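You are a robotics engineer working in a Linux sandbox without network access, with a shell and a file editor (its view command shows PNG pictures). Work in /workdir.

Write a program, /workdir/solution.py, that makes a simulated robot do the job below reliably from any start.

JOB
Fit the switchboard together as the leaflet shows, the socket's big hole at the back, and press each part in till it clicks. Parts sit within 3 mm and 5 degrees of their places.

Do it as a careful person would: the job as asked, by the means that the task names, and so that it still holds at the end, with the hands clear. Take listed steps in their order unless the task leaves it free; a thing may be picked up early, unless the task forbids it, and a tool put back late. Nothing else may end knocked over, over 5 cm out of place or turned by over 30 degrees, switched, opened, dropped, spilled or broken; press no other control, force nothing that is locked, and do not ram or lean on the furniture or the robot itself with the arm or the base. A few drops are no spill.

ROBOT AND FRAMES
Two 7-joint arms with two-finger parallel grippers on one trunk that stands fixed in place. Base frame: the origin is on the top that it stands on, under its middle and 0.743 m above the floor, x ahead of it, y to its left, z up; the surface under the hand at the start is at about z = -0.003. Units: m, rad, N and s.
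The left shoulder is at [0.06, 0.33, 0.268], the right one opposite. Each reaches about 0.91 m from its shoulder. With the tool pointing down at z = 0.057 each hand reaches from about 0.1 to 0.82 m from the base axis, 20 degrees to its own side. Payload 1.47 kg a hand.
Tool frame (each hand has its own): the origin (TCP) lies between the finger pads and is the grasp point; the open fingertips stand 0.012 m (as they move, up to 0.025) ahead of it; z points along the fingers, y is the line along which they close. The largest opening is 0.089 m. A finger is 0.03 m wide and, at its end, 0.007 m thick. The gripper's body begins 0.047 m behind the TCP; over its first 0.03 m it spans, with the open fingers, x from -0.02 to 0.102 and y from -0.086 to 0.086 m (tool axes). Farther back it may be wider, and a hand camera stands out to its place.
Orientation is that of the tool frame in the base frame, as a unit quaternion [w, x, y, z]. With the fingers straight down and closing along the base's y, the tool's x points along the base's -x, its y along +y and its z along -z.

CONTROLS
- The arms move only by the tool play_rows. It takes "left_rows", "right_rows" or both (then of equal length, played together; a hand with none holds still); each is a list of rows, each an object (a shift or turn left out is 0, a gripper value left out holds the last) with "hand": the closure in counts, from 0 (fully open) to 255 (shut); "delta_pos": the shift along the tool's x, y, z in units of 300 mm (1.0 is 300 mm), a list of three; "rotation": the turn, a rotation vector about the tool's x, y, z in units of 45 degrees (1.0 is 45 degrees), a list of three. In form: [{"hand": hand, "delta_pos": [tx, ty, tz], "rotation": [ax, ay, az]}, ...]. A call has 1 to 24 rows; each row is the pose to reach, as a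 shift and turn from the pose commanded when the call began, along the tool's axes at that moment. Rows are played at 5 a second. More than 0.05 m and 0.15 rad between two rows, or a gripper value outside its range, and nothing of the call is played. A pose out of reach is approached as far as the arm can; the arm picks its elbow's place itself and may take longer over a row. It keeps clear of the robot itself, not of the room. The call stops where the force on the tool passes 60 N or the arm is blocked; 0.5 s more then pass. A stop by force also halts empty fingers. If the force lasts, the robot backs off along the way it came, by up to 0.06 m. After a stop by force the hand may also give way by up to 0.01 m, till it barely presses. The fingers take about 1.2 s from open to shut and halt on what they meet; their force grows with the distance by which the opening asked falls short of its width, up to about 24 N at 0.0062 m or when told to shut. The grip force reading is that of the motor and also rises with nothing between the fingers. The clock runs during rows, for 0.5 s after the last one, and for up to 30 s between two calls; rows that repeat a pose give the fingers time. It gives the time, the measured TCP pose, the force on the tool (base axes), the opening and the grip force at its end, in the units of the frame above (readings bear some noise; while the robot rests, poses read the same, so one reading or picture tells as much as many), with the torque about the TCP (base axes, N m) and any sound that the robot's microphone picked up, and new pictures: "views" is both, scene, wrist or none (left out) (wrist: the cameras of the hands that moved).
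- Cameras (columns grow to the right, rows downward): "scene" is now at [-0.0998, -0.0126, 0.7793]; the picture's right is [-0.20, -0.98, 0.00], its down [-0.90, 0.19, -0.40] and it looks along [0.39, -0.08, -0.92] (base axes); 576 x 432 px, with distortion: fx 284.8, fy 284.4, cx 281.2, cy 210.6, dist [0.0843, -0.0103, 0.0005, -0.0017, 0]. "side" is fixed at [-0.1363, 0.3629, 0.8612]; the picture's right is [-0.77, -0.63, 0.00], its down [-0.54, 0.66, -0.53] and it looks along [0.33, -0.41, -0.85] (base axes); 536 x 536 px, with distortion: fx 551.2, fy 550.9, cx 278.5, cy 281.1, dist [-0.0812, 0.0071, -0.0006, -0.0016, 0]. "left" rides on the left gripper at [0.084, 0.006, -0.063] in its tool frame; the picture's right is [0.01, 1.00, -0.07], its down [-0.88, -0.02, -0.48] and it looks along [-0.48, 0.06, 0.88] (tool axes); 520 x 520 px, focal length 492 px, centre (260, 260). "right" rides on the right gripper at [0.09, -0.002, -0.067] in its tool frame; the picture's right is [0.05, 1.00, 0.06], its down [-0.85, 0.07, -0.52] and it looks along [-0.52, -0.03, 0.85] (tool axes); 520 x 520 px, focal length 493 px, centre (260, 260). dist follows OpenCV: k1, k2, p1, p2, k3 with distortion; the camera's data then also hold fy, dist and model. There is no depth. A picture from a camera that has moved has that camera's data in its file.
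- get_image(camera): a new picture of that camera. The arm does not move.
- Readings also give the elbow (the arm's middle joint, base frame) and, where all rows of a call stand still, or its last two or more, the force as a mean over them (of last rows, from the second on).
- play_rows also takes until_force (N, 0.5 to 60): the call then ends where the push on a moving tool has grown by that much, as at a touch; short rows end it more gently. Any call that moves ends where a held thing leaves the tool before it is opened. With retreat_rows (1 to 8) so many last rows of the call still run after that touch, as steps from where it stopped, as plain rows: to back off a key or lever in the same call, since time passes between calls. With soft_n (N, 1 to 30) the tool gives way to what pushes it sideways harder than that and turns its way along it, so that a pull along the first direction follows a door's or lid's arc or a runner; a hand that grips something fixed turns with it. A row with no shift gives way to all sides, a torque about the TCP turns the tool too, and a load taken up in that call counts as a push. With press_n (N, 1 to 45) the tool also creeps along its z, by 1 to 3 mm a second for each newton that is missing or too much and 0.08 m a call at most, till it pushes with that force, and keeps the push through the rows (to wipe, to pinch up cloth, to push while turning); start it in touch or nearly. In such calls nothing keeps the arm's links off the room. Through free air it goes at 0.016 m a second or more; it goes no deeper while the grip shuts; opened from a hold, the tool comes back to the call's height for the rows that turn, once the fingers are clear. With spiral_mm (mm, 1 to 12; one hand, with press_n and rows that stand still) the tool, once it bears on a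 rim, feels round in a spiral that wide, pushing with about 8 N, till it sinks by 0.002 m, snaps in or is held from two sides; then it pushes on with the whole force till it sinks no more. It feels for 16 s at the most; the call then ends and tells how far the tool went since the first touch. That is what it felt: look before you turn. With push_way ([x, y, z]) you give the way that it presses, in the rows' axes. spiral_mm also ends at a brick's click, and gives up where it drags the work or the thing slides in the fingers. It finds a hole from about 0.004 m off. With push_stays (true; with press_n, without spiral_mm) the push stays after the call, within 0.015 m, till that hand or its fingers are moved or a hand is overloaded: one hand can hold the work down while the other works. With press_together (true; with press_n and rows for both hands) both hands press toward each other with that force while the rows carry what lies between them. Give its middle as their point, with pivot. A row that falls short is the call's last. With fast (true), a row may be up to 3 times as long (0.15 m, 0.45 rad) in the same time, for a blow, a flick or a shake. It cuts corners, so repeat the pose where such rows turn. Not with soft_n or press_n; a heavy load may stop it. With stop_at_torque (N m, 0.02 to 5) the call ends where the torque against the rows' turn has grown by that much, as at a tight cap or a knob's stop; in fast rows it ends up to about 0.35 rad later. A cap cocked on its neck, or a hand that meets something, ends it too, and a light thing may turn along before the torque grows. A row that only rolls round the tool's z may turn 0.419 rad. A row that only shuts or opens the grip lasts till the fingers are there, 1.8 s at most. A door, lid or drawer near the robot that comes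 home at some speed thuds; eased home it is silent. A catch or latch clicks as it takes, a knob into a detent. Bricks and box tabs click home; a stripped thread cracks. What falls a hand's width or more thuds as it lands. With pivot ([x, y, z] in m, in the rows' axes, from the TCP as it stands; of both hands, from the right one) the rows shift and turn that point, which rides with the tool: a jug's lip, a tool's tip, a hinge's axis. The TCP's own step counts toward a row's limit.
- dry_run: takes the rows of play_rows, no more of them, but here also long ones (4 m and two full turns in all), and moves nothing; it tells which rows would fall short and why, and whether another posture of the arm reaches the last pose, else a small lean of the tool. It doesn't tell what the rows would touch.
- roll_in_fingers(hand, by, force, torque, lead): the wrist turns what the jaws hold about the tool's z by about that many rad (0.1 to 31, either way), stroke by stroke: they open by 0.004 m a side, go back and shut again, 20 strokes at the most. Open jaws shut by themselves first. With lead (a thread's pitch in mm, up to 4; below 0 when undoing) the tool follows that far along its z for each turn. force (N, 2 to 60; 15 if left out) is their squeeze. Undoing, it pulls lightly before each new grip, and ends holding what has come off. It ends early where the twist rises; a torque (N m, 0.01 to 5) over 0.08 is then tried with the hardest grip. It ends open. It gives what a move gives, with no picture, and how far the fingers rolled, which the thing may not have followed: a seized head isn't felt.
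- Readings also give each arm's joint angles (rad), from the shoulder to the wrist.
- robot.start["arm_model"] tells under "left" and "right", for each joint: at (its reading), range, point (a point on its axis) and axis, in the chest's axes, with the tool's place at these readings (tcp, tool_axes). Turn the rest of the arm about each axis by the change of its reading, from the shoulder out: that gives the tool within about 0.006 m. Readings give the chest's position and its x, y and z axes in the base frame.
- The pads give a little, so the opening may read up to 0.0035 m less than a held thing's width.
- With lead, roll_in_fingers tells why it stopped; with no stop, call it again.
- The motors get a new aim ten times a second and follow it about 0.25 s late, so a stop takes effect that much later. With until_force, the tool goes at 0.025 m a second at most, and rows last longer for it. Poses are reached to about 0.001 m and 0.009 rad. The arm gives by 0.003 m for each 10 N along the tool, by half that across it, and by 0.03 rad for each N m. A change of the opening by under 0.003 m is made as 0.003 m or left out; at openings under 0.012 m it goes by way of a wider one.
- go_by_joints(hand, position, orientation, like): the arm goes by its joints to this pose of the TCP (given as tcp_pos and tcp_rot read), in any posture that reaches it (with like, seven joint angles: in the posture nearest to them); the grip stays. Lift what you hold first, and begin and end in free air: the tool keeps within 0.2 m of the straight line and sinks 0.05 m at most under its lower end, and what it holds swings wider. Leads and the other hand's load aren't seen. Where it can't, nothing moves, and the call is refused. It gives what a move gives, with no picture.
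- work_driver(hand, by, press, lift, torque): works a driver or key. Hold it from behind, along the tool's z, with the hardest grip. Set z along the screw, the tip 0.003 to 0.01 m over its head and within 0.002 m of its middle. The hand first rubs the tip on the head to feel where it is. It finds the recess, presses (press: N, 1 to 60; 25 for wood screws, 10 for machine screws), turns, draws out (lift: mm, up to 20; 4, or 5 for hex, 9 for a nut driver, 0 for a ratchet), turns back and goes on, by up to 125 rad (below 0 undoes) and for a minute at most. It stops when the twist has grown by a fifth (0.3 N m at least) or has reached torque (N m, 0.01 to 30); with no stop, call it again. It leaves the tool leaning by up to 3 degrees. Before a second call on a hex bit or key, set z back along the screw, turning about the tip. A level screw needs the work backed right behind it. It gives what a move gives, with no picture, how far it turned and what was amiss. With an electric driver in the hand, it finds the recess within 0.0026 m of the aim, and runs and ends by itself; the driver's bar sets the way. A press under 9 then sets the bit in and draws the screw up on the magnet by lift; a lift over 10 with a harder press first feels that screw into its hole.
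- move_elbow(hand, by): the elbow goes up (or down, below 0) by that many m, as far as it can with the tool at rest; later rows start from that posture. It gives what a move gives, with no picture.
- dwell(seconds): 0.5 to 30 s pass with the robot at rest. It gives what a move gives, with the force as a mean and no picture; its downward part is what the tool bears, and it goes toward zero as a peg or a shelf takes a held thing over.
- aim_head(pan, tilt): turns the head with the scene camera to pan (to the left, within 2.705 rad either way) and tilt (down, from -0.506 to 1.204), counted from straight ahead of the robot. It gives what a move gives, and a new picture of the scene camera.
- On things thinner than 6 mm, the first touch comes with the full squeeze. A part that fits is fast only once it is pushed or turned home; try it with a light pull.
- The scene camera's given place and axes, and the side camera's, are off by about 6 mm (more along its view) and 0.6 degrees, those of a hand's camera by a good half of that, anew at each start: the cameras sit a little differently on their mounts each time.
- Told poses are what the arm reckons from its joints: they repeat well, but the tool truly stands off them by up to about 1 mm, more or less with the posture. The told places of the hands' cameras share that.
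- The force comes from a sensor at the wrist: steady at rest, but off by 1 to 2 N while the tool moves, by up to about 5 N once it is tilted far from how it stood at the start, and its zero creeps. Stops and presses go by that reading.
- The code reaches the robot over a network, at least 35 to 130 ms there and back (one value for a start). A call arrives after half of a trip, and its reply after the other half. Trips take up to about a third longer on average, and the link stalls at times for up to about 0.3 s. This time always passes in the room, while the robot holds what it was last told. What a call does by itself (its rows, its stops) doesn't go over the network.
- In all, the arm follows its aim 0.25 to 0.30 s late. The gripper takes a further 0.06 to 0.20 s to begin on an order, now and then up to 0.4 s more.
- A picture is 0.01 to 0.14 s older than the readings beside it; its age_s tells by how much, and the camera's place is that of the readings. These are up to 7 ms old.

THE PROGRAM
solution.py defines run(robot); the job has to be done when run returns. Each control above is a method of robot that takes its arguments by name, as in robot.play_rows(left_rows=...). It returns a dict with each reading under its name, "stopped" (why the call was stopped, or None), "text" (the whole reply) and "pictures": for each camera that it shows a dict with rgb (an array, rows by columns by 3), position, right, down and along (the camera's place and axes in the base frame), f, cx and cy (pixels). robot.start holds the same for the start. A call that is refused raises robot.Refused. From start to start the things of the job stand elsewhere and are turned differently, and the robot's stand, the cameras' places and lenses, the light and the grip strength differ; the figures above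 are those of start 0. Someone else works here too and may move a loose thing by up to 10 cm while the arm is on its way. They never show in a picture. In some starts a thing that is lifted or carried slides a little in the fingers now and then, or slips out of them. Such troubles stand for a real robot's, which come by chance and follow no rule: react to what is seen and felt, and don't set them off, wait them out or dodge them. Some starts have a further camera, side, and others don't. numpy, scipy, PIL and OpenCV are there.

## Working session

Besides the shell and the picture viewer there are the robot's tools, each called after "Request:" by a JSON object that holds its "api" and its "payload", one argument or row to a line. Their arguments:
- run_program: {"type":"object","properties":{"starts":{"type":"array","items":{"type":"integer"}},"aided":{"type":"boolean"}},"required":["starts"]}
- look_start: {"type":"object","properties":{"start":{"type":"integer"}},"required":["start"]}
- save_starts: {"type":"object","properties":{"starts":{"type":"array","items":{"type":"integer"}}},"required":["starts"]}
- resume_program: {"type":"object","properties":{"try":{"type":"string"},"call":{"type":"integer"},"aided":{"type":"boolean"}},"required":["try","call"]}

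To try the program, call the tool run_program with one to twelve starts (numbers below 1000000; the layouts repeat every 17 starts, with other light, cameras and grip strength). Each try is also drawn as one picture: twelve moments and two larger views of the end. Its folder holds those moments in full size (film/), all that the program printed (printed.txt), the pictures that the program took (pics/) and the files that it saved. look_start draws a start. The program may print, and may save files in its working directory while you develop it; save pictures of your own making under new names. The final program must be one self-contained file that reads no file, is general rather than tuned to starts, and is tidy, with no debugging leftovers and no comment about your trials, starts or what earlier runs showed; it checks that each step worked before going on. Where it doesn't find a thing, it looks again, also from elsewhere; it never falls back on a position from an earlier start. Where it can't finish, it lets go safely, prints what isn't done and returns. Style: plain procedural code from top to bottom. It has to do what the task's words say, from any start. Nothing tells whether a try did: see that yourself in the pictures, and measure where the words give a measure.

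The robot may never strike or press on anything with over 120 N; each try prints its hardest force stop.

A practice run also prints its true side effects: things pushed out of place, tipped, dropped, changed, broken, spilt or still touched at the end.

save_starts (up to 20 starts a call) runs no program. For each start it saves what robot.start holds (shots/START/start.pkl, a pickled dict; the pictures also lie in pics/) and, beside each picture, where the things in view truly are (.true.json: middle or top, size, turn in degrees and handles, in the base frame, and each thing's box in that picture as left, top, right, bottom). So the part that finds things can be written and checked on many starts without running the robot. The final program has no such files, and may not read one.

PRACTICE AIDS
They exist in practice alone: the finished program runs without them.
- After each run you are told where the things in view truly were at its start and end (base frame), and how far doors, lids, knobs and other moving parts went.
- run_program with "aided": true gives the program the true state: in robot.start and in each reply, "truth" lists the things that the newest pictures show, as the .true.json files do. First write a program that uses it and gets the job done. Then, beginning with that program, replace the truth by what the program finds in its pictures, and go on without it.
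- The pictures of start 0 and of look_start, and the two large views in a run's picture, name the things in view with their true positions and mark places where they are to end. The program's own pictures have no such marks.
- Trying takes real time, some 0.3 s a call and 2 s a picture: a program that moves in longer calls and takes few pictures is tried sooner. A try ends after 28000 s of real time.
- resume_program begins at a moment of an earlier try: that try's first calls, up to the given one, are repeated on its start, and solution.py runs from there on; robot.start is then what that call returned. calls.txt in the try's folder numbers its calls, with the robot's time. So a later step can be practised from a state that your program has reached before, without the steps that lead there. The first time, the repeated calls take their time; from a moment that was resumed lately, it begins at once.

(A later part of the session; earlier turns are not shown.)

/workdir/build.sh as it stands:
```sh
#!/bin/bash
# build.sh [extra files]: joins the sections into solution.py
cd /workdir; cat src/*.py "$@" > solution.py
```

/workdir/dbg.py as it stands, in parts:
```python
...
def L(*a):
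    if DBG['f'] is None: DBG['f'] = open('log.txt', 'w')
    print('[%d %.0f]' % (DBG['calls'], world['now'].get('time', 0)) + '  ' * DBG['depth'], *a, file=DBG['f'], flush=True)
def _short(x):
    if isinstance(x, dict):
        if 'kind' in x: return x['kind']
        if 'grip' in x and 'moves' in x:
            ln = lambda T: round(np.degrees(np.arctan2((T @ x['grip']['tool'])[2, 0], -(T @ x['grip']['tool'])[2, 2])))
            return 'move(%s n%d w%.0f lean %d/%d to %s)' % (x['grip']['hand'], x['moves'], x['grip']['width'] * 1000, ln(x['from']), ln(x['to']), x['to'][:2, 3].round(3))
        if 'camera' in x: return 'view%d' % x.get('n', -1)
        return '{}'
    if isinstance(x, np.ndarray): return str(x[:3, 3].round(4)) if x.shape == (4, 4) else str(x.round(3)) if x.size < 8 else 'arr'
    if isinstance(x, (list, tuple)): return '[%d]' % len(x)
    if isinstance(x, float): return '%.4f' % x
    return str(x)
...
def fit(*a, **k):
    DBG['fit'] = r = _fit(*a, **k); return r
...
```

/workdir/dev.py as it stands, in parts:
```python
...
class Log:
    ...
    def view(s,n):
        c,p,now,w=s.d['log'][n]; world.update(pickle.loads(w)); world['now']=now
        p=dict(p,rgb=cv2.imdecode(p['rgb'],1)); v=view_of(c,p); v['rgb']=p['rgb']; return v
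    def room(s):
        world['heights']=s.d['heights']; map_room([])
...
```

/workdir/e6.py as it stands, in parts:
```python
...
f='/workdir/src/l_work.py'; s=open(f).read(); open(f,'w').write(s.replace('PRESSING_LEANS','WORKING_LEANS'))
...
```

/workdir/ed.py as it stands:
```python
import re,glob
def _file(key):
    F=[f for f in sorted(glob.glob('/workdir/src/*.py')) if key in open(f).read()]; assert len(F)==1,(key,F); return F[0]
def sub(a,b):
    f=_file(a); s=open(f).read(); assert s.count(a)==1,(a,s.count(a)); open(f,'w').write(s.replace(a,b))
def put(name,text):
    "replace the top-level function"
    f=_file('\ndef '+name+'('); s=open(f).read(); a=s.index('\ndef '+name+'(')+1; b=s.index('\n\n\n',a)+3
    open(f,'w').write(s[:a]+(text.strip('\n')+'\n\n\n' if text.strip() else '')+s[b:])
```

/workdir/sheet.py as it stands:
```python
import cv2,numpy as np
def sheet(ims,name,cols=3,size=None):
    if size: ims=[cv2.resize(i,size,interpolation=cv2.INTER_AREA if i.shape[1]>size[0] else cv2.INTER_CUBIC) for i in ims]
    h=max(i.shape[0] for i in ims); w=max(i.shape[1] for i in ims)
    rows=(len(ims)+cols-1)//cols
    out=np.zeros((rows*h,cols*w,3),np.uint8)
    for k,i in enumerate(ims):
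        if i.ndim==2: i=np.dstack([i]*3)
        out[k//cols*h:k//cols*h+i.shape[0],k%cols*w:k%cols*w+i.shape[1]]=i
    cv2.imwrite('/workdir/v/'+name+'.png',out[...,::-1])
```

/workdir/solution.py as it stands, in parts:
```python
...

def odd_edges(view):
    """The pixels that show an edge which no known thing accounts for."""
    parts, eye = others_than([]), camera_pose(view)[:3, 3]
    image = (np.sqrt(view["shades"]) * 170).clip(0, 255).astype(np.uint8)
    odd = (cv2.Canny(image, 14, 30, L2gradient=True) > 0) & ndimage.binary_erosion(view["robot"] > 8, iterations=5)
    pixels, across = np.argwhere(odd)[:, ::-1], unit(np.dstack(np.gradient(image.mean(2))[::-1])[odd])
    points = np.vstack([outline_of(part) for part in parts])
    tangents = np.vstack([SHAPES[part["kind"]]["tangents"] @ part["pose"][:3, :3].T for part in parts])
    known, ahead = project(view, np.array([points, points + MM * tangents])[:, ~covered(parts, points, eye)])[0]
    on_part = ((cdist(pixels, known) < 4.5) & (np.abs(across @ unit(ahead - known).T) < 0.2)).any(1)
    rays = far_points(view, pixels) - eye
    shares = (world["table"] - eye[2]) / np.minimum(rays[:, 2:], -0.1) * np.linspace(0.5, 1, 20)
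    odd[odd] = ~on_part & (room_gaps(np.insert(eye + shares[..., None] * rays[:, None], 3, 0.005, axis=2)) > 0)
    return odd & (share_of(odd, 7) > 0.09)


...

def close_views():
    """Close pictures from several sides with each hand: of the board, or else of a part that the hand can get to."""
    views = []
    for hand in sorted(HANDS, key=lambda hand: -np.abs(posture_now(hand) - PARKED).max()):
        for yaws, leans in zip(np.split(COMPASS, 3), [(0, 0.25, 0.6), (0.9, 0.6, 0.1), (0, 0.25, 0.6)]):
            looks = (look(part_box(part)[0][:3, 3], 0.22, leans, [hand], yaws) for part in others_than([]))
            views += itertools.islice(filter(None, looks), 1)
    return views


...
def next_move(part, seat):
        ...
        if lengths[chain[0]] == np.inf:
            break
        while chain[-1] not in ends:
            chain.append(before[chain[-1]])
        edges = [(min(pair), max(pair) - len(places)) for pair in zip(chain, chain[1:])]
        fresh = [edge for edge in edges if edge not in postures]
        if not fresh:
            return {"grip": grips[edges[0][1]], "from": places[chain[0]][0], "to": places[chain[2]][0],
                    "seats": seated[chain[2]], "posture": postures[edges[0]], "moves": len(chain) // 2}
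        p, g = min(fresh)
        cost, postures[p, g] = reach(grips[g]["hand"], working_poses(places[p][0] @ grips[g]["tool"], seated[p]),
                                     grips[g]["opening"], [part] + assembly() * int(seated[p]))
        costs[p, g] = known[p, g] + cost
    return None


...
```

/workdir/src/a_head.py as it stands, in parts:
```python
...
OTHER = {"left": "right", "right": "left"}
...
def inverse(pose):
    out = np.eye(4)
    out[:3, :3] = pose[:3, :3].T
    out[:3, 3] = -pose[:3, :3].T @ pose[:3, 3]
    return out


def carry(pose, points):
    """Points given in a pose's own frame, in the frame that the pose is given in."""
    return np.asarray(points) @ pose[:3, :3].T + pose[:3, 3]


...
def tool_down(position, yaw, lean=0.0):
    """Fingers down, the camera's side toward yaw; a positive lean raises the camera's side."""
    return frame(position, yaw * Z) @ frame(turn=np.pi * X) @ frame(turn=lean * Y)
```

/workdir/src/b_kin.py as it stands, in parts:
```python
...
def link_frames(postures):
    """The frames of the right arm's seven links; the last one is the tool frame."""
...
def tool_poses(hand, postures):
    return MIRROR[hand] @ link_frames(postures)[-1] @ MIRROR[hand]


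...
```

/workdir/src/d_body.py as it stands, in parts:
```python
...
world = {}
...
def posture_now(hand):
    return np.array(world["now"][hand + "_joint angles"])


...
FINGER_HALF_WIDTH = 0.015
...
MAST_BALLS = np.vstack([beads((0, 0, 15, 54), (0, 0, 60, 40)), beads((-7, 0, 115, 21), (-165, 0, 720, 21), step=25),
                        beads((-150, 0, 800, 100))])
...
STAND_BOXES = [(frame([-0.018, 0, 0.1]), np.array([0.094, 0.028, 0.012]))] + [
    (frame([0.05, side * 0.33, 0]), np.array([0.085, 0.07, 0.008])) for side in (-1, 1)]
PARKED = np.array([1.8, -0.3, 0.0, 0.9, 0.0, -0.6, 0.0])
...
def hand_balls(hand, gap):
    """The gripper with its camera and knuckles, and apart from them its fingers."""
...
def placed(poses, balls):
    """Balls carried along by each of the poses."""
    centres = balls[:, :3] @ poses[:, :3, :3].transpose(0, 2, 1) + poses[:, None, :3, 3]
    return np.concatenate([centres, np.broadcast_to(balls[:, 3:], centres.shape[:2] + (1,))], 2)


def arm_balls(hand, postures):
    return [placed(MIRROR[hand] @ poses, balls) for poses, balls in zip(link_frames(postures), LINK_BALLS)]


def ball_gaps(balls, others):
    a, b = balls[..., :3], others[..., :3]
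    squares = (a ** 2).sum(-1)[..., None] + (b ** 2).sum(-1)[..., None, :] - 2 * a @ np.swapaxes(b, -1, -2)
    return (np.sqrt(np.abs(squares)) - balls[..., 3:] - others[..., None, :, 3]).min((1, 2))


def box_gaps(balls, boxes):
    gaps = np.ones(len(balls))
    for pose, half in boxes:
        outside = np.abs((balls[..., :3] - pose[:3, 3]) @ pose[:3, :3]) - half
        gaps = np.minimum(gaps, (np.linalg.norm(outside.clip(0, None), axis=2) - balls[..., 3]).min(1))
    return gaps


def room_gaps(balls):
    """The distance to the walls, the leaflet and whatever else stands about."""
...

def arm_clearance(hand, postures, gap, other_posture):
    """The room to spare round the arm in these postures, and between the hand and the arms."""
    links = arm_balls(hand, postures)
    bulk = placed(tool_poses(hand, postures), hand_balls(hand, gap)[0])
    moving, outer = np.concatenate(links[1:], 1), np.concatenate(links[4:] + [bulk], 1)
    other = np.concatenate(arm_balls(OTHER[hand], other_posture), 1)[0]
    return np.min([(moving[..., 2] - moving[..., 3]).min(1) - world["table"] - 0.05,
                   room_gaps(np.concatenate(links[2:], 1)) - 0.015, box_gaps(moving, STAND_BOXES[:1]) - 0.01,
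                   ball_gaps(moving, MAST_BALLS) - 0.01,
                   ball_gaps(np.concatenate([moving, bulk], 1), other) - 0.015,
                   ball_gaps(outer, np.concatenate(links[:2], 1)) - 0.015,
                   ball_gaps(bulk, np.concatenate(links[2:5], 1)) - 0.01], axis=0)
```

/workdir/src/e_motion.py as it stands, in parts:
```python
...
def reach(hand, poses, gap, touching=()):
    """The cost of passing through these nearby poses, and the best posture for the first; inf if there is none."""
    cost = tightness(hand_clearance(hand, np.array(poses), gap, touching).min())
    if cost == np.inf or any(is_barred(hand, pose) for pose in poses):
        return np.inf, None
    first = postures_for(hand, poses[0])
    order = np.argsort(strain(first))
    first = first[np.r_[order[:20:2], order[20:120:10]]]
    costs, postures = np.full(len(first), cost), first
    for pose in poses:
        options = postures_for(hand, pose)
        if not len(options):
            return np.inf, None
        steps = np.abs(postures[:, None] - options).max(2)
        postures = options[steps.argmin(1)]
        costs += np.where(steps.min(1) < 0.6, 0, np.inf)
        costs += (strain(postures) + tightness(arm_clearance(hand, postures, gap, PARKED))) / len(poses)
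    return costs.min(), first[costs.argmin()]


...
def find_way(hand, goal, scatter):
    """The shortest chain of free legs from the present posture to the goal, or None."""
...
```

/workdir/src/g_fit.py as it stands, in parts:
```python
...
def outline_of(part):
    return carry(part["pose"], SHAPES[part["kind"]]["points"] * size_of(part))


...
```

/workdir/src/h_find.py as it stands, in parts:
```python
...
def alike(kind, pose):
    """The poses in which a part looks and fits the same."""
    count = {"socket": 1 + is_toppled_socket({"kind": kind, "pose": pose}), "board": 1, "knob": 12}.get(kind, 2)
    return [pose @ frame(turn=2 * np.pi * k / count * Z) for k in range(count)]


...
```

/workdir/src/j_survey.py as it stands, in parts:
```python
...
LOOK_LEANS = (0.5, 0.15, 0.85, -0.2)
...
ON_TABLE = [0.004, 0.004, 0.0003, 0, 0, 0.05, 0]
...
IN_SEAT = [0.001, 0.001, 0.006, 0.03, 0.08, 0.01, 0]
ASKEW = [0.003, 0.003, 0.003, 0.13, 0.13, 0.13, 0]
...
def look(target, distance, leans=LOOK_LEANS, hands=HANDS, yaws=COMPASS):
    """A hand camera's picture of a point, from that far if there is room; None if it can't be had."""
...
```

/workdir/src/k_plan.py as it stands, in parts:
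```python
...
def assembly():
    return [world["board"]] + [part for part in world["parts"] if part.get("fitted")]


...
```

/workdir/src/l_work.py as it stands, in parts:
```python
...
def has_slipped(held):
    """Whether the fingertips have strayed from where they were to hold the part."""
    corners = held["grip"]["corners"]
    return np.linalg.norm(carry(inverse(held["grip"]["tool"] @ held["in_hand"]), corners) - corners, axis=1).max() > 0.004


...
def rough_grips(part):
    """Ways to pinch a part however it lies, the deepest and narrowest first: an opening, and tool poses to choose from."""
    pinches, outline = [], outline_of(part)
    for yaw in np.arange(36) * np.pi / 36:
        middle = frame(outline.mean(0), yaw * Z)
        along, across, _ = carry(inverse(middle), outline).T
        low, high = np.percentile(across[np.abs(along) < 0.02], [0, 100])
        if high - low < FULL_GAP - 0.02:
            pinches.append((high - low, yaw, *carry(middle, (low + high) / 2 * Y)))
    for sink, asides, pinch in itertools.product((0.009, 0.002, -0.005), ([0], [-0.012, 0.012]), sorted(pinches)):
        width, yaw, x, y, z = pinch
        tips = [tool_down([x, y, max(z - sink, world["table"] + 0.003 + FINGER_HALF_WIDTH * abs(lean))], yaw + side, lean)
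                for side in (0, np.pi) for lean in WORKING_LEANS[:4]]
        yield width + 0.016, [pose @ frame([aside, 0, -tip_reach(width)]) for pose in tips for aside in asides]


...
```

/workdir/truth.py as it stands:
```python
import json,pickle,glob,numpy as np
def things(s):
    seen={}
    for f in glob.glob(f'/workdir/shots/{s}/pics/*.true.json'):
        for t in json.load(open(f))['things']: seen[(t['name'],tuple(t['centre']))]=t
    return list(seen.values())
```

```bash
cd /workdir && cat > t42.py <<'E'
from dev import *
import re
for run in ('031_start65','030_start63','024_start46'):
  l=Log(run); L=open(f'runs/{run}/log.txt').read().split('\n')
  for i,line in enumerate(L):
    if 'arm near' not in line: continue
    P=np.array(eval(re.findall(r'\[[-0-9., ]+\]',line)[1]))
    n=int(re.findall(r'view(\d+)','\n'.join(L[:i]))[-1]); l.view(n); l.room(); q=posture_now('left'); print(run,n,q,posture_now('right'),P, world['now'].get('head pan, tilt'))
    way=find_way('left',PARKED,0); print(way)
    if way is None: continue
    Q=np.vstack([np.linspace(a,b,16) for a,b in zip(way,way[1:])]); T=tool_poses('left',Q); d=np.linalg.norm(T[:,:3,3]-P,axis=1); k=d.argmin()
    links=arm_balls('left',Q); bulk=placed(T,hand_balls('left',0.08)[0])
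    print(' nearest',k,d[k].round(3),'head',(ball_gaps(np.concatenate(links[1:]+[bulk],1),MAST_BALLS)*1000).round().astype(int),'\n self',(ball_gaps(bulk, np.concatenate(links[2:5], 1))*1000).round().astype(int))
E
OMP_NUM_THREADS=1 python t42.py
```

```text
031_start65 40 [ 0.759 -0.668  0.002  2.89   0.311  0.459 -0.532] [ 1.745 -0.304  0.005  0.906  0.002 -0.602  0.049] [0.1197 0.1405 0.9078] [-0.262, 1.1]
[[ 0.759 -0.668  0.002  2.89   0.311  0.459 -0.532]
 [ 1.8   -0.3    0.     0.9    0.    -0.6    0.   ]]
 nearest 11 0.168 head [205 208 211 214 218 222 194 167 144 121 108 103 107 121 141 166] 
 self [75 74 74 73 73 73 72 71 71 70 70 69 69 68 68 67]
030_start63 9 [ 1.676 -0.293  0.016  0.888  0.007 -0.597  0.103] [ 1.562 -0.478 -0.415  2.765 -0.257  0.838 -2.826] [ 0.0649 -0.0907  0.9731] [-0.002, 1.1]
[[ 1.676 -0.293  0.016  0.888  0.007 -0.597  0.103]
 [ 1.8   -0.3    0.     0.9    0.    -0.6    0.   ]]
 nearest 15 0.436 head [168 168 168 168 168 167 167 167 167 167 167 167 167 167 167 166] 
 self [66 66 66 66 66 66 66 66 67 67 67 67 67 67 67 67]
030_start63 18 [ 1.74  -0.307  0.01   0.909  0.007 -0.599  0.044] [ 1.058 -0.206  0.216  2.552 -0.208  0.312  0.414] [0.0718 0.0152 1.0732] [-0.059, 1.1]
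[[ 1.74  -0.307  0.01   0.909  0.007 -0.599  0.044]
 [ 1.8   -0.3    0.     0.9    0.    -0.6    0.   ]]
 nearest 15 0.305 head [168 168 168 168 168 167 167 167 167 167 167 167 167 167 167 166] 
 self [67 67 67 67 67 67 67 67 67 67 67 67 67 67 67 67]
024_start46 40 [ 1.735 -0.305  0.007  0.909  0.003 -0.599  0.056] [ 0.888 -0.066  0.211  2.435 -0.044  0.274  0.094] [0.1141 0.221  0.8064] [-0.063, 1.1]
[[ 1.735 -0.305  0.007  0.909  0.003 -0.599  0.056]
 [ 1.8   -0.3    0.     0.9    0.    -0.6    0.   ]]
 nearest 0 0.347 head [167 167 167 167 167 167 167 167 167 167 167 167 167 167 166 166] 
 self [66 67 67 67 67 67 67 67 67 67 67 67 67 67 67 67]
024_start46 40 [ 1.735 -0.305  0.007  0.909  0.003 -0.599  0.056] [ 0.888 -0.066  0.211  2.435 -0.044  0.274  0.094] [0.1141 0.2206 0.8068] [-0.063, 1.1]
[[ 1.735 -0.305  0.007  0.909  0.003 -0.599  0.056]
 [ 1.8   -0.3    0.     0.9    0.    -0.6    0.   ]]
 nearest 0 0.347 head [167 167 167 167 167 167 167 167 167 167 167 167 167 167 166 166] 
 self [66 67 67 67 67 67 67 67 67 67 67 67 67 67 67 67]
```

```bash
cd /workdir && cat > t42.py <<'E'
from dev import *
l=Log('031_start65'); l.view(40); l.room()
goal=np.array([ 0.879,0.205,0.069,2.288,-0.023,0.649,-0.6]); world['now']['left_joint angles']=PARKED
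way=find_way('right',goal,0); print(way)
Q=np.vstack([np.linspace(a,b,17) for a,b in zip(way,way[1:])]); T=tool_poses('right',Q)
bulk,fing=(placed(T,b) for b in hand_balls('right',0.057)); other=np.concatenate(arm_balls('left',PARKED),1)[0]
print(np.c_[T[:,:3,3],ball_gaps(bulk,other),ball_gaps(fing,other)].round(3))
print([f[0,:3,3].round(3) for f in link_frames(PARKED)])
for h,P in (('right',[0.0649,-0.0907,0.9731]),('right',[0.0718,0.0152,1.0732]),('left',[0.0718,0.0152,1.0732]),('left',[0.1141,0.221,0.8064]),('left',[0.1558, 0.0967, 0.9655])):
    print(h,ball_gaps(np.r_[P,0][None,None],np.concatenate(arm_balls(h,PARKED),1)[0]))
E
OMP_NUM_THREADS=1 python t42.py; grep -B6 -A3 "arm near" runs/030_start63/log.txt runs/024_start46/log.txt -h | cut -c1-150; grep -h REFUSED runs/03*/log.txt | sed 's/.*REFUSED//' | cut -c1-100 | sort | uniq -c
```

```text
[[ 1.745  -0.304   0.005   0.906   0.002  -0.602   0.049 ]
 [ 0.9447 -0.2     0.      2.55    0.      0.7916 -0.6   ]
 [ 0.879   0.205   0.069   2.288  -0.023   0.649  -0.6   ]]
[[ 0.056 -0.314  1.136  0.463  0.527]
 [ 0.046 -0.228  1.13   0.397  0.452]
 [ 0.045 -0.142  1.111  0.329  0.374]
 [ 0.052 -0.06   1.078  0.261  0.292]
 [ 0.067  0.017  1.033  0.196  0.199]
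 [ 0.09   0.085  0.976  0.125  0.105]
 [ 0.118  0.141  0.908  0.05   0.019]
 [ 0.15   0.185  0.832  0.036  0.009]
 [ 0.183  0.214  0.75   0.05   0.047]
 [ 0.217  0.229  0.664  0.073  0.09 ]
 [ 0.247  0.228  0.575  0.105  0.092]
 [ 0.273  0.212  0.487  0.12   0.141]
 [ 0.292  0.182  0.402  0.145  0.196]
 [ 0.302  0.141  0.323  0.202  0.219]
 [ 0.303  0.09   0.25   0.23   0.251]
 [ 0.294  0.031  0.186  0.245  0.292]
 [ 0.275 -0.032  0.133  0.276  0.336]
 [ 0.275 -0.032  0.133  0.276  0.336]
 [ 0.279 -0.028  0.13   0.275  0.334]
 [ 0.282 -0.023  0.128  0.274  0.331]
 [ 0.286 -0.018  0.125  0.272  0.329]
 [ 0.289 -0.014  0.122  0.271  0.327]
 [ 0.293 -0.009  0.118  0.27   0.325]
 [ 0.296 -0.005  0.115  0.268  0.323]
 [ 0.299  0.     0.111  0.267  0.321]
 [ 0.303  0.005  0.107  0.266  0.319]
 [ 0.306  0.009  0.104  0.265  0.317]
 [ 0.309  0.014  0.099  0.265  0.314]
 [ 0.312  0.018  0.095  0.264  0.312]
 [ 0.315  0.023  0.091  0.264  0.311]
 [ 0.318  0.027  0.086  0.263  0.309]
 [ 0.32   0.032  0.081  0.262  0.307]
 [ 0.323  0.036  0.076  0.262  0.306]
 [ 0.326  0.04   0.071  0.261  0.304]]
[array([ 0.06 , -0.33 ,  0.268]), array([ 0.06 , -0.33 ,  0.268]), array([ 0.08 , -0.414,  0.548]), array([ 0.068, -0.365,  0.563]), array([ 0.039, -0.239,  0.89 ]), array([ 0.039, -0.239,  0.89 ]), array([ 0.056, -0.313,  1.136])]
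right [0.125]
right [0.2681]
left [0.2446]
left [0.0155]
left [0.1293]
[22 56]   calibrate 3 table -0.0043 scale 0.9905 [-4.7 -3.7 -1.5] [-1.6  4.5  1.3]
[25 71]   look([ 0.352 -0.028 -0.004], 0.5500) -> view6
[25 71]   true_up()
[28 76]     look([ 0.192 -0.02   0.012], 0.2200, [3], [1]) -> view7
[31 82]     look([ 0.192 -0.02   0.012], 0.2200, [3], [1]) -> view8
[34 85]     look([ 0.192 -0.02   0.012], 0.2200, [3], [1]) -> view9
[37 92]     ! go_by_joints {} stopped (left hand): the arm was blocked (arm near  [0.0649, -0.0907, 0.9731] [-0.9, -4.2, -2.7] 0.0889 
[42 98]     look([ 0.192 -0.02   0.012], 0.2200, [3], [1]) -> view10
[45 105]     look([ 0.192 -0.02   0.012], 0.2200, [3], [1]) -> view11
[48 109]     look([ 0.192 -0.02   0.012], 0.2200, [3], [1]) -> view12
--
[92 190]     track v18 pilot light 1 m0.97 mm [-0.2  0.2 -0. ] deg [0.  0.  0.2] 
[92 190]     track v18 knob 1 m0.95 mm [ 0.1  0.6 -0. ] deg [0. 0. 0.] 
[92 190]     adopt swi:[0.22  0.146]/0.96/82
[92 190]   search -> True
[92 190]   next_move(switch, [ 0.1921 -0.0058  0.0076]) -> move(left n1 w40 lean -28/55 to [ 0.192 -0.006])
[92 190]   pick_up(switch, move(left n1 w40 lean -28/55 to [ 0.192 -0.006]))
[96 200]     ! go_by_joints {} stopped (left hand): the arm was blocked (arm near  [0.0718, 0.0152, 1.0732] [-1.6, 3.0, 0.2] 0.0601 
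[97 200]     REFUSED go_by_joints it found no way there; nothing moved
[103 207]     track v19 switch 1 m0.92 mm [-0.2  0.7  0.1] deg [ 0.  -0.  -0.1] 
[105 212]     lower(left, [0.2098 0.1299 0.028 ]) -> -0.0002
--
[218 431]   search({}, 0.3000, 5)
[222 437]     look([ 0.32   0.15  -0.005], 0.3000, [4]) -> view40
[222 437]     adopt pil:[0.323 0.154]/0.84/82
[222 437]   search -> True
[222 437]   next_move(pilot light, [ 0.1884 -0.0529  0.0075]) -> move(left n1 w40 lean 55/-28 to [ 0.188 -0.053])
[222 437]   pick_up(pilot light, move(left n1 w40 lean 55/-28 to [ 0.188 -0.053]))
[225 444]     ! go_by_joints {} stopped (left hand): the arm was blocked (arm near  [0.1141, 0.221, 0.8064] [-0.4, -0.2, 0.7] 0.0887 
[226 445]     ! go_by_joints {} stopped (left hand): the arm was blocked (arm near  [0.1141, 0.2206, 0.8068] [-0.2, -0.5, 0.8] 0.0887 
[232 455]     track v41 pilot light 1 m0.91 mm [-0.  -0.5 -0.1] deg [ 0.  -0.   0.1] 
[234 459]     lower(left, [0.3005 0.1514 0.0243]) -> 0.0001
[236 462]   pick_up -> True
     66  go_by_joints it found no way there; nothing moved
```

```bash
cd /workdir && python - <<'E'
from ed import *
put('arm_clearance','''
def arm_clearance(hand, postures, gap, other_posture):
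    """The room to spare round the arm in these postures, and between the hand and the arms."""
    links, other = arm_balls(hand, postures), [link[0] for link in arm_balls(OTHER[hand], other_posture)]
    bulk, fingers = (placed(tool_poses(hand, postures), balls) for balls in hand_balls(hand, gap))
    moving, outer = np.hstack(links[1:]), np.hstack(links[4:] + [bulk])
    whole = np.hstack([moving, bulk, fingers])
    return np.min([(moving[..., 2] - moving[..., 3]).min(1) - world["table"] - 0.05,
                   room_gaps(np.hstack(links[2:])) - 0.015, box_gaps(moving, STAND_BOXES[:1]) - 0.01,
                   ball_gaps(moving, MAST_BALLS) - 0.01,
                   ball_gaps(whole, np.vstack(other[:2])) - 0.015, ball_gaps(whole, np.vstack(other[2:])) - 0.06,
                   ball_gaps(outer, np.hstack(links[:2])) - 0.015, ball_gaps(fingers, links[1]) - 0.015,
                   ball_gaps(bulk, np.hstack(links[2:5])) - 0.01], axis=0)
''')
E
cat t8.py; export OMP_NUM_THREADS=1; time python t8.py 2>&1 | cut -c1-200 | tail -20
```

```text
from dev import *
for s in range(17):
    r=Fake(); r.start=pickle.load(open(f'shots/{s}/start.pkl','rb')); begin(r)
    try: from_truth(things(s),True)
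    except IndexError: print(s,'no board'); continue
    out=[]
    for p in world['parts'][1:]:
        t=time.time(); m=next_move(p,seat_of(p)); dt=time.time()-t
        ln=lambda T:round(np.degrees(np.arctan2((T@m['grip']['tool'])[2,0],-(T@m['grip']['tool'])[2,2])))
        o=p['kind'][:3]+(f" {m['grip']['hand'][0]}{m['moves']} {ln(m['from'])}/{ln(m['to'])}" if m else f' NONE')
        p['pose']=seat_of(p); p['fitted']=True
        pl=next((lean for lean in (0, 0.35, -0.35, 0.65, -0.52, 0.9) if min(reach(h,working_poses(P),LOOKING_GAP,assembly())[0] for h in HANDS for P in pressing_poses(p,lean))<np.inf),'NOPRESS')
        out.append(o+(f' P{pl}' if pl else '')+(' %.0fs'%dt if dt>5 else ''))
    print(s,' | '.join(out))
0 soc l1 0/0 | swi r1 -28/55 | swi r2 14/14 | pil r1 -28/55 | dim r1 -28/55 | cov r1 0/0 | kno r1 0/0
1 soc r1 -28/-28 | swi r2 0/0 | swi r1 -28/55 | pil r2 0/0 | dim r1 -28/55 | cov r1 0/0 | kno l1 14/14
2 soc l1 0/0 | swi l1 -28/55 | swi r1 -28/55 | pil l1 55/-28 | dim r1 55/-28 | cov l1 0/0 | kno l1 0/0
3 soc r1 0/0 | swi r2 0/0 | swi r1 55/-28 | pil l2 -28/55 | dim l1 55/-28 | cov r1 0/0 | kno l1 -28/-28
4 soc r1 14/14 | swi r1 55/-28 | swi l2 0/0 | pil r2 0/0 | dim r2 0/0 | cov r1 0/0 | kno l1 0/0
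5 soc r1 0/0 | swi r2 0/0 | swi l1 -28/55 | pil r2 0/0 | dim l1 55/-28 | cov r1 0/0 | kno l1 -14/-14
6 soc l1 -14/-14 | swi l1 55/-28 | swi r1 55/-28 | pil r1 -28/55 | dim r1 -28/55 | cov r1 0/0 | kno l1 0/0
7 soc r1 0/0 | swi r2 41/41 | swi r1 55/-28 | pil l1 -28/55 | dim r2 0/0 | cov r1 0/0 | kno r1 0/0
8 soc l1 28/28 | swi r2 -28/55 P0.35 | swi l2 -28/-28 P0.65 | pil l2 -28/55 | dim r2 0/0 | cov l1 0/0 P0.65 | kno l1 0/0
9 soc r1 -28/-28 | swi r1 -28/55 | swi r1 55/-28 | pil l1 -28/55 | dim r1 55/-28 | cov r1 0/0 | kno r1 0/0
10 soc l1 -14/-14 | swi r2 -14/-14 | swi l1 55/-28 | pil r2 28/28 | dim r1 55/-28 | cov r1 0/0 | kno r1 0/0
11 soc l1 0/0 | swi r2 14/14 | swi r2 0/0 | pil r1 55/-28 | dim r1 55/-28 | cov r1 0/0 | kno l1 0/0
12 soc r1 0/0 | swi l1 -28/55 | swi l1 -28/55 | pil l1 55/-28 | dim l2 -28/55 | cov r1 0/0 | kno r1 0/0
13 soc l1 0/0 | swi r2 -14/-14 | swi l1 55/-28 | pil l1 55/-28 | dim l1 55/-28 | cov l1 0/0 | kno l1 0/0
14 soc l1 0/0 | swi r2 0/0 | swi l1 55/-28 | pil l1 55/-28 | dim l1 55/-28 | cov r1 0/0 | kno l1 0/0
15 soc r1 0/0 | swi r1 55/-28 | swi r2 0/0 | pil r1 -28/55 | dim r1 55/-28 | cov r1 0/0 | kno r1 0/0
16 soc r1 -14/-14 | swi NONE | swi r1 55/-28 | pil r1 -28/55 | dim r1 55/-28 | cov r1 0/0 | kno r1 0/0
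real	1m16.617s
user	1m15.132s
sys	0m1.200s
```

```bash
cd /workdir && python - <<'E'
from ed import *
sub(''', "posture": postures[edges[0]], "moves": len(chain) // 2}''',''', "posture": postures[edges[0]]}''')
sub('''def odd_edges(view):''','''# ---------------------------------------------------------------- finding a part that lies askew

def odd_edges(view):''')
sub('''def close_views():''','''# ---------------------------------------------------------------- the first survey

def close_views():''')
s=open('dbg.py').read().replace("'moves' in x","'seats' in x").replace("x['moves']","2 - x['seats']"); open('dbg.py','w').write(s)
s=open('t8.py').read().replace("m['moves']","2-m['seats']"); open('t8.py','w').write(s)
E
./build.sh; cat > lint.py <<'E'
import ast,re,collections
s=open('solution.py').read(); t=ast.parse(s)
names=collections.Counter(n.id for n in ast.walk(t) if isinstance(n,ast.Name) and isinstance(n.ctx,ast.Load))
for n in t.body:
    if isinstance(n,ast.FunctionDef):
        if not names[n.name]: print('unused def',n.name)
        st={a.id for a in ast.walk(n) if isinstance(a,ast.Name) and isinstance(a.ctx,ast.Store)}|{a.arg for a in ast.walk(n) if isinstance(a,ast.arg)}
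        ld={a.id for a in ast.walk(n) if isinstance(a,ast.Name) and isinstance(a.ctx,ast.Load)}
        if st-ld-{'_'}: print('unused local',n.name,st-ld-{'_'})
    if isinstance(n,ast.Assign):
        for a in ast.walk(n.targets[0]):
            if isinstance(a,ast.Name) and not names[a.id]: print('unused const',a.id)
    if isinstance(n,(ast.Import,ast.ImportFrom)):
        for a in n.names:
            if not names[a.asname or a.name]: print('unused import',a.name)
print('long',[(i+1,len(l)) for i,l in enumerate(s.split('\n')) if len(l)>120]); print(len(s.split('\n')),'lines')
keys=collections.Counter(re.findall(r'"([a-z_ ]+)"',s)); print('once',[k for k,c in keys.items() if c==1 and k+'=' not in s])
print(re.findall(r'\n\n\n\n+.*',s))
E
python lint.py; cat src/h_find.py; sed -n '70,88p' src/f_views.py
```

```text
unused def run
long [(645, 123), (1147, 123), (1285, 121), (1329, 121), (1384, 124), (1455, 121), (1696, 126), (1746, 122), (1842, 123), (1852, 122)]
1977 lines
once ['copper', 'steel', 'brown', 'paper', '_tcp_pos', '_tcp_rot', 'down', 'along', '_joint angles', '_finger_gap', '_ft_force', 'nearest', 'heard', 'snap', 'click', 'go_by_joints', 'delta_pos', 'rotation', 'out of reach', 'text', 'cx', 'cy', 'rgb', 'dist', 'constant', 'dwell', 'get_image', 'aim_head']
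[]
# ---------------------------------------------------------------- finding things in pictures

def alike(kind, pose):
    """The poses in which a part looks and fits the same."""
    count = {"socket": 1 + is_toppled_socket({"kind": kind, "pose": pose}), "board": 1, "knob": 12}.get(kind, 2)
    return [pose @ frame(turn=2 * np.pi * k / count * Z) for k in range(count)]


def resting(kind, spot, yaw, tilt):
    pose = frame([spot[0], spot[1], world["table"]], yaw * Z) @ frame(turn=tilt)
    return shifted(pose, -(SHAPES[kind]["corners"] @ pose[2, :3]).min() * world["scale"] * Z)


def ramp(values, low, high):
    return ((values - low) / (high - low)).clip(0, 1)


def likeness(view, stuff):
    """How much each pixel looks like the stuff, from 0 to 1."""
    light, warm = view["tint"][..., 0], view["tint"][..., 1]
    neutral = ramp(warm, 0.6, 0.4)
    if stuff == "table":
        return view["bare"] * ramp(warm, 0.14, 0.04)
    if stuff == "dark":
        return neutral * ramp(warm, -0.25, -0.05) * np.maximum(ramp(light, -0.1, -0.5), 0.35 * ramp(warm, 0.05, 0.15))
    if stuff == "white":
        return neutral * ramp(warm, 0.02, 0.12) * ramp(light, -1.0, 0.25)
    if stuff == "grey":
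        return neutral * ramp(warm, 0.02, 0.1) * ramp(light, 0.45, 0.2) * ramp(light, -1.0, -0.2)
    if stuff == "hole":
        return np.maximum(ramp(warm, 0.2, 0.5), ramp(light, 0.1, -0.5))
    return ramp(warm, 0, -0.18) if stuff == "blue" else ramp(warm, 0.28, 0.55)


@functools.cache
def face_points(kind, inset=0.0025):
    """For each stuff of a shape, points on its faces that keep clear of the edges, with their normals."""
    shape, found = SHAPES[kind], {}
    for solid in shape["solids"]:
        stuff = "table" if (kind, solid["stuff"]) == ("cover", "hole") else solid["stuff"]
        for face, normal in zip(solid["faces"], solid["normals"]):
            area = np.linalg.norm(np.cross(face, np.roll(face, -1, 0)).sum(0)) / 2
            a, b, d = face[[0, len(face) // 4, -len(face) // 4]]
            points = a + world["random"].random((int(area / inset ** 2), 2)) @ [b - a, d - a] + 0.1 * MM * normal
            points = points[cdist(points, shape["points"][~shape["faint"]]).min(1) > inset]
            backed, buried = (hidden(shape["solids"], points, points + side * MM * normal) for side in (-1, 1))
            shown = ~backed & (normal[2] > 0.5) if solid["stuff"] == "hole" else backed & ~buried
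            found.setdefault(stuff, []).extend((point, normal) for point in points[shown])
    return {stuff: np.array(pairs) for stuff, pairs in found.items() if len(pairs) > 15}


def probes_of(kind, tilt):
    """A resting part's middle, and from there points with normals on each of its stuffs and on the table round it."""
    pose, probes = resting(kind, (0, 0), 0, tilt), {"table": []}
    corners = carry(pose, SHAPES[kind]["corners"] * world["scale"])
    centre, half = (corners.min(0) + corners.max(0)) / 2, np.ptp(corners, axis=0) / 2
    for stuff, pairs in face_points(kind).items():
        pairs = pairs[pairs[:, 1] @ pose[2, :3] > np.arange(len(pairs)) % 2 - 0.5]
        probes[stuff] = [(carry(pose, point * world["scale"]) - centre, pose[:3, :3] @ normal)
                         for point, normal in pairs[::1 + len(pairs) // (60 if half[0] > 0.05 else 24)]]
    for out, share, level in itertools.product((X, Y, -X, -Y), (-0.9, 0, 0.9), (-1, 1)):
        gap = 0.0075 + 0.07 * abs(half @ out)
        probes["table"].append(((out + share * np.cross(Z, out) + level * Z) * half + gap * out,
                                unit(0.3 * gap * Z - level * half[2] * out) + 0.3 * Z))
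    return centre, {stuff: np.array(pairs) for stuff, pairs in probes.items()}


def colour_scores(views, layers, probes, spots, yaw):
    scores = np.ones(len(spots))
    for stuff, pairs in probes.items():
        points, normals = (pairs @ frame(turn=yaw * Z)[:3, :3].T).transpose(1, 0, 2)
        agreed, weighed = 0.3, 0.5
        for view, layer in zip(views, layers):
            camera, image = camera_pose(view), layer[stuff]
            to_picture = view["lens"] @ camera[:3, :3].T
            column, row, depth = ((to_picture @ (spots - camera[:3, 3]).T).astype(np.float32)[:, :, None]
                                  + (to_picture @ points.T).astype(np.float32)[:, None])
            depth = np.maximum(depth, 0.001)
            values = image[(row / depth + 0.5).clip(0, image.shape[0] - 1).astype(np.int32),
                           (column / depth + 0.5).clip(0, image.shape[1] - 1).astype(np.int32)]
            facing = (unit(camera[:3, 3] - spots) @ normals.T - 0.2).clip(0, None)
            facing *= np.where(values < 0, 0.5 / len(views), 1)
            agreed = agreed + (facing * np.where(values < 0, 0.3, values)).sum(1)
            weighed = weighed + facing.sum(1)
        scores *= agreed / weighed
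    return scores ** (1 / len(probes))


def guesses(views, kind, tilt, count):
    """The poses of a resting part that suit the pictures' colours best, each with a score from 0 to 1."""
    centre, probes = probes_of(kind, tilt)
    length = np.ptp(SHAPES[kind]["corners"], axis=0).max()
    step, turn = 0.006 + length / 30, 0.17 if length > 0.1 else 0.45
    spots = ground_points(step).reshape(-1, 3) * [1, 1, 0] + centre[2] * Z
    layers = [{stuff: np.where(view["robot"] > 8, likeness(view, stuff), -1).astype(np.float32) for stuff in probes}
              for view in views]
    promise = np.zeros(len(spots))
    for view, layer in zip(views, layers):
        pixels, seen = sight(view, spots)
        size = 1 + int(view["lens"][0, 0] * (0.02 + length) / (camera_pose(view)[2, 3] - world["table"]))
        shares = [np.minimum(cv2.blur(image.clip(0, 1), (size, size)), 0.2) for image in layer.values()]
        promise = np.maximum(promise, seen * lookup(np.prod(shares, axis=0), pixels))
    spots = spots[np.argsort(-promise)[:min(2000, (promise > 0.02 ** len(probes)).sum())]]
    yaws = np.arange(0, 2 * np.pi / (1 if tilt.any() else len(alike(kind, np.eye(4)))), turn)
    scores, found = np.array([colour_scores(views, layers, probes, spots, yaw) for yaw in yaws]), []
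    while len(found) < count and scores.any():
        y, s = np.unravel_index(scores.argmax(), scores.shape)
        scores[:, np.linalg.norm(spots - spots[s], axis=1) < 0.015 + 0.3 * length] = 0
        close = spots[s] + step / 3 * np.array(list(itertools.product(range(-3, 4), range(-3, 4), [0])))
        turns = yaws[y] + turn / 3 * np.arange(-3, 4)
        finer = np.array([colour_scores(views, layers, probes, close, yaw) for yaw in turns])
        y, s = np.unravel_index(finer.argmax(), finer.shape)
        found.append((finer[y, s], frame(close[s], turns[y] * Z) @ frame(-centre) @ resting(kind, (0, 0), 0, tilt)))
    return sorted(found, key=lambda one: -one[0])


def cap_pixels(view, part):
    """The pixels that show a part's first solid, which in a module is its cap."""
    pairs = face_points(part["kind"])[SHAPES[part["kind"]]["solids"][0]["stuff"]]
    points, eye = carry(part["pose"], pairs[:, 0] * size_of(part)), camera_pose(view)[:3, 3]
    pixels, seen = sight(view, points)
    facing = (unit(eye - points) @ part["pose"][:3, :3] * pairs[:, 1]).sum(1) > 0.3
    return pixels[seen & facing & ~covered([part], points, eye)]


def cap_stuff(view, part):
    """Whether a module's cap is red, blue or white."""
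    pixels = cap_pixels(view, part)
    _, warm, green = np.median(lookup(view["tint"], pixels), axis=0) if len(pixels) else np.zeros(3)
    return "red" if warm - 2 * green > 0.6 else "blue" if warm < 0 else "white"


def shows_wrong_end(view, knob):
    """Whether the end of a knob that faces the camera is the other one: the top is plain, the foot has a hole."""
    middle, half = part_box(knob)
    facing = unit(carry(inverse(middle), camera_pose(view)[:3, 3]))[2]
    rings = np.multiply.outer([0.002, 0.0065], np.c_[np.cos(COMPASS), np.sin(COMPASS), 0 * COMPASS])
    shades = lookup(view["shades"], project(view, carry(middle, rings + np.sign(facing) * half * Z))[0])
    inner, outer = np.median(shades.sum(2), axis=1)
    return abs(facing) > 0.5 and (inner < 0.78 * outer) == (facing > 0)


def refine(view, part):
    """Fit a roughly placed resting part, trying the ways round in which it looks nearly the same."""
    kind, upright = part["kind"], part["pose"][2, 2] > 0.99
    long = kind in ("board", "cover")
    doubt = [0.015 if long else 0.004, 0.004, 0, 0, 0, 0.06 if long else 0.18, world["size doubt"]]
    turns = {"socket": 4, "board": 2}.get(kind, 1) if upright else 1
    best = [part], 0
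    for _ in range(3):
        pose = best[0][0]["pose"]
        options = [dict(best[0][0], pose=pose @ frame(turn=2 * np.pi * k / turns * Z)) for k in range(turns)]
        best = max([best] + [fit([view], [option], doubt, (), pose[:3, :3] if long else np.eye(3), 2)
                             for option in options], key=lambda one: one[1])
        if not 0.42 < best[1] < 0.9:
            break
    return best[0][0], best[1]


def detect(view, kind):
    """The parts of a kind that rest on the table in a picture, each with a merit from 0 to 1."""
    found = []
    for tilt in RESTS[kind]:
        for score, pose in guesses([view], kind, tilt, 4):
            if score > 0.58:
                part, match = refine(view, {"kind": kind, "pose": pose, "scale": world["scale"]})
                sure = match > max(0.67, 0.58 / score) and sight(view, outline_of(part))[1].mean() > 0.88
                if sure and (kind not in CAPS or cap_stuff(view, part) == CAPS[kind]):
                    easily_mistaken = kind == "knob" or is_toppled_socket(part)
                    found.append((score * match * (0.65 if easily_mistaken else 1), part))
    return found




def ground_points(step):
    """A grid of points on the table's plane, over the whole room."""
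    x, y = (low + np.arange(round(count * ROOM_CELL / step)) * step for low, count in zip(ROOM_CORNER[:2], ROOM_CELLS))
    return np.stack(np.broadcast_arrays(x[:, None], y, world["table"]), 2)


def share_of(mask, size):
    return cv2.blur(mask.astype(np.float32), (size, size))


def spread(values, known):
    """A smooth image that follows the values where they are known."""
    size = known.shape[::-1]
    small = cv2.resize(np.dstack([values * known[..., None], known]).astype(np.float32), None, fx=0.125, fy=0.125,
                       interpolation=cv2.INTER_AREA)
    small = sum(weight * cv2.GaussianBlur(small, (0, 0), width) for width, weight in ((2, 1), (6, 0.03), (25, 0.001)))
    return cv2.resize(small[..., :-1] / np.maximum(small[..., -1:], 1e-12), size)
```

```bash
cd /workdir && awk 'length>120 {print FILENAME": "$0}' src/*.py
```

```text
src/f_views.py:     lens = np.array([[picture["f"], 0, picture["cx"] - 0.5], [0, picture.get("fy", picture["f"]), picture["cy"] - 0.5], Z])
src/i_room.py:         worth = np.where(view["bare"], -2, np.where(printed & (view["tint"][..., 1] > 0.1), 1, -0.1)) * (view["robot"] > 8)
src/j_survey.py:     """Note where a part is seen. Where its outline doesn't show which side is its top, that is taken to be as before."""
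src/j_survey.py:         view = look(ground[cell], distance, LOOK_LEANS if unseen[cell] == 1 else world["random"].permutation(LOOK_LEANS))
src/j_survey.py:     fits = (fit([view], [start], np.multiply(IN_SEAT, 1.5), assembly(), world["board"]["pose"][:3, :3]) for start in starts)
src/j_survey.py:         (seen,), match = fit(views, [{"kind": kind, "pose": centre @ inverse(middle)}], ASKEW, others, centre[:3, :3], 1)
src/l_work.py:     return len(alike(part["kind"], part["pose"])) > 1 or fit([view], [part], ON_TABLE)[1] > fit([view], [turned], ON_TABLE)[1]
src/l_work.py:     return np.linalg.norm(carry(inverse(held["grip"]["tool"] @ held["in_hand"]), corners) - corners, axis=1).max() > 0.004
src/l_work.py:     """Ways to pinch a part however it lies, the deepest and narrowest first: an opening, and tool poses to choose from."""
src/l_work.py:         tips = [tool_down([x, y, max(z - sink, world["table"] + 0.003 + FINGER_HALF_WIDTH * abs(lean))], yaw + side, lean)
```

```bash
cd /workdir && python - <<'E'
from ed import *
sub('''picture["cx"] - 0.5], [0, picture.get(''','''picture["cx"] - 0.5],
                     [0, picture.get(''')
sub('''1, -0.1)) * (view["robot"] > 8)
''','''1, -0.1))
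        worth *= view["robot"] > 8
''')
sub("Where its outline doesn't show which side is its top, that is taken to be as before.","Where its outline doesn't show which side is up, that is taken to be as before.")
sub('''        view = look(ground[cell], distance, LOOK_LEANS if unseen[cell] == 1 else world["random"].permutation(LOOK_LEANS))
''','''        leans = LOOK_LEANS if unseen[cell] == 1 else world["random"].permutation(LOOK_LEANS)
        view = look(ground[cell], distance, leans)
''')
sub('''    fits = (fit([view], [start], np.multiply(IN_SEAT, 1.5), assembly(), world["board"]["pose"][:3, :3]) for start in starts)
''','''    axes = world["board"]["pose"][:3, :3]
    fits = (fit([view], [start], np.multiply(IN_SEAT, 1.5), assembly(), axes) for start in starts)
''')
sub('''        (seen,), match = fit(views, [{"kind": kind, "pose": centre @ inverse(middle)}], ASKEW, others, centre[:3, :3], 1)
''','''        guess = {"kind": kind, "pose": centre @ inverse(middle)}
        (seen,), match = fit(views, [guess], ASKEW, others, centre[:3, :3], 1)
''')
sub('''    return len(alike(part["kind"], part["pose"])) > 1 or fit([view], [part], ON_TABLE)[1] > fit([view], [turned], ON_TABLE)[1]
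''','''    return (len(alike(part["kind"], part["pose"])) > 1
            or fit([view], [part], ON_TABLE)[1] > fit([view], [turned], ON_TABLE)[1])
''')
sub('''    corners = held["grip"]["corners"]
    return np.linalg.norm(carry(inverse(held["grip"]["tool"] @ held["in_hand"]), corners) - corners, axis=1).max() > 0.004
''','''    corners, slip = held["grip"]["corners"], inverse(held["grip"]["tool"] @ held["in_hand"])
    return np.linalg.norm(carry(slip, corners) - corners, axis=1).max() > 0.004
''')
sub("the deepest and narrowest first: an opening, and tool poses to choose from.","the deepest and narrowest first: each an opening with tool poses.")
sub('''        tips = [tool_down([x, y, max(z - sink, world["table"] + 0.003 + FINGER_HALF_WIDTH * abs(lean))], yaw + side, lean)
''','''        tips = [tool_down([x, y, max(z - sink, lowest + FINGER_HALF_WIDTH * abs(lean))], yaw + side, lean)
''')
sub('''    pinches, outline = [], outline_of(part)
''','''    pinches, outline, lowest = [], outline_of(part), world["table"] + 0.003
''')
E
./build.sh && python lint.py | head -3; ./build.sh dbg.py; python -c "import solution"
```

```text
unused def run
long []
1983 lines
```

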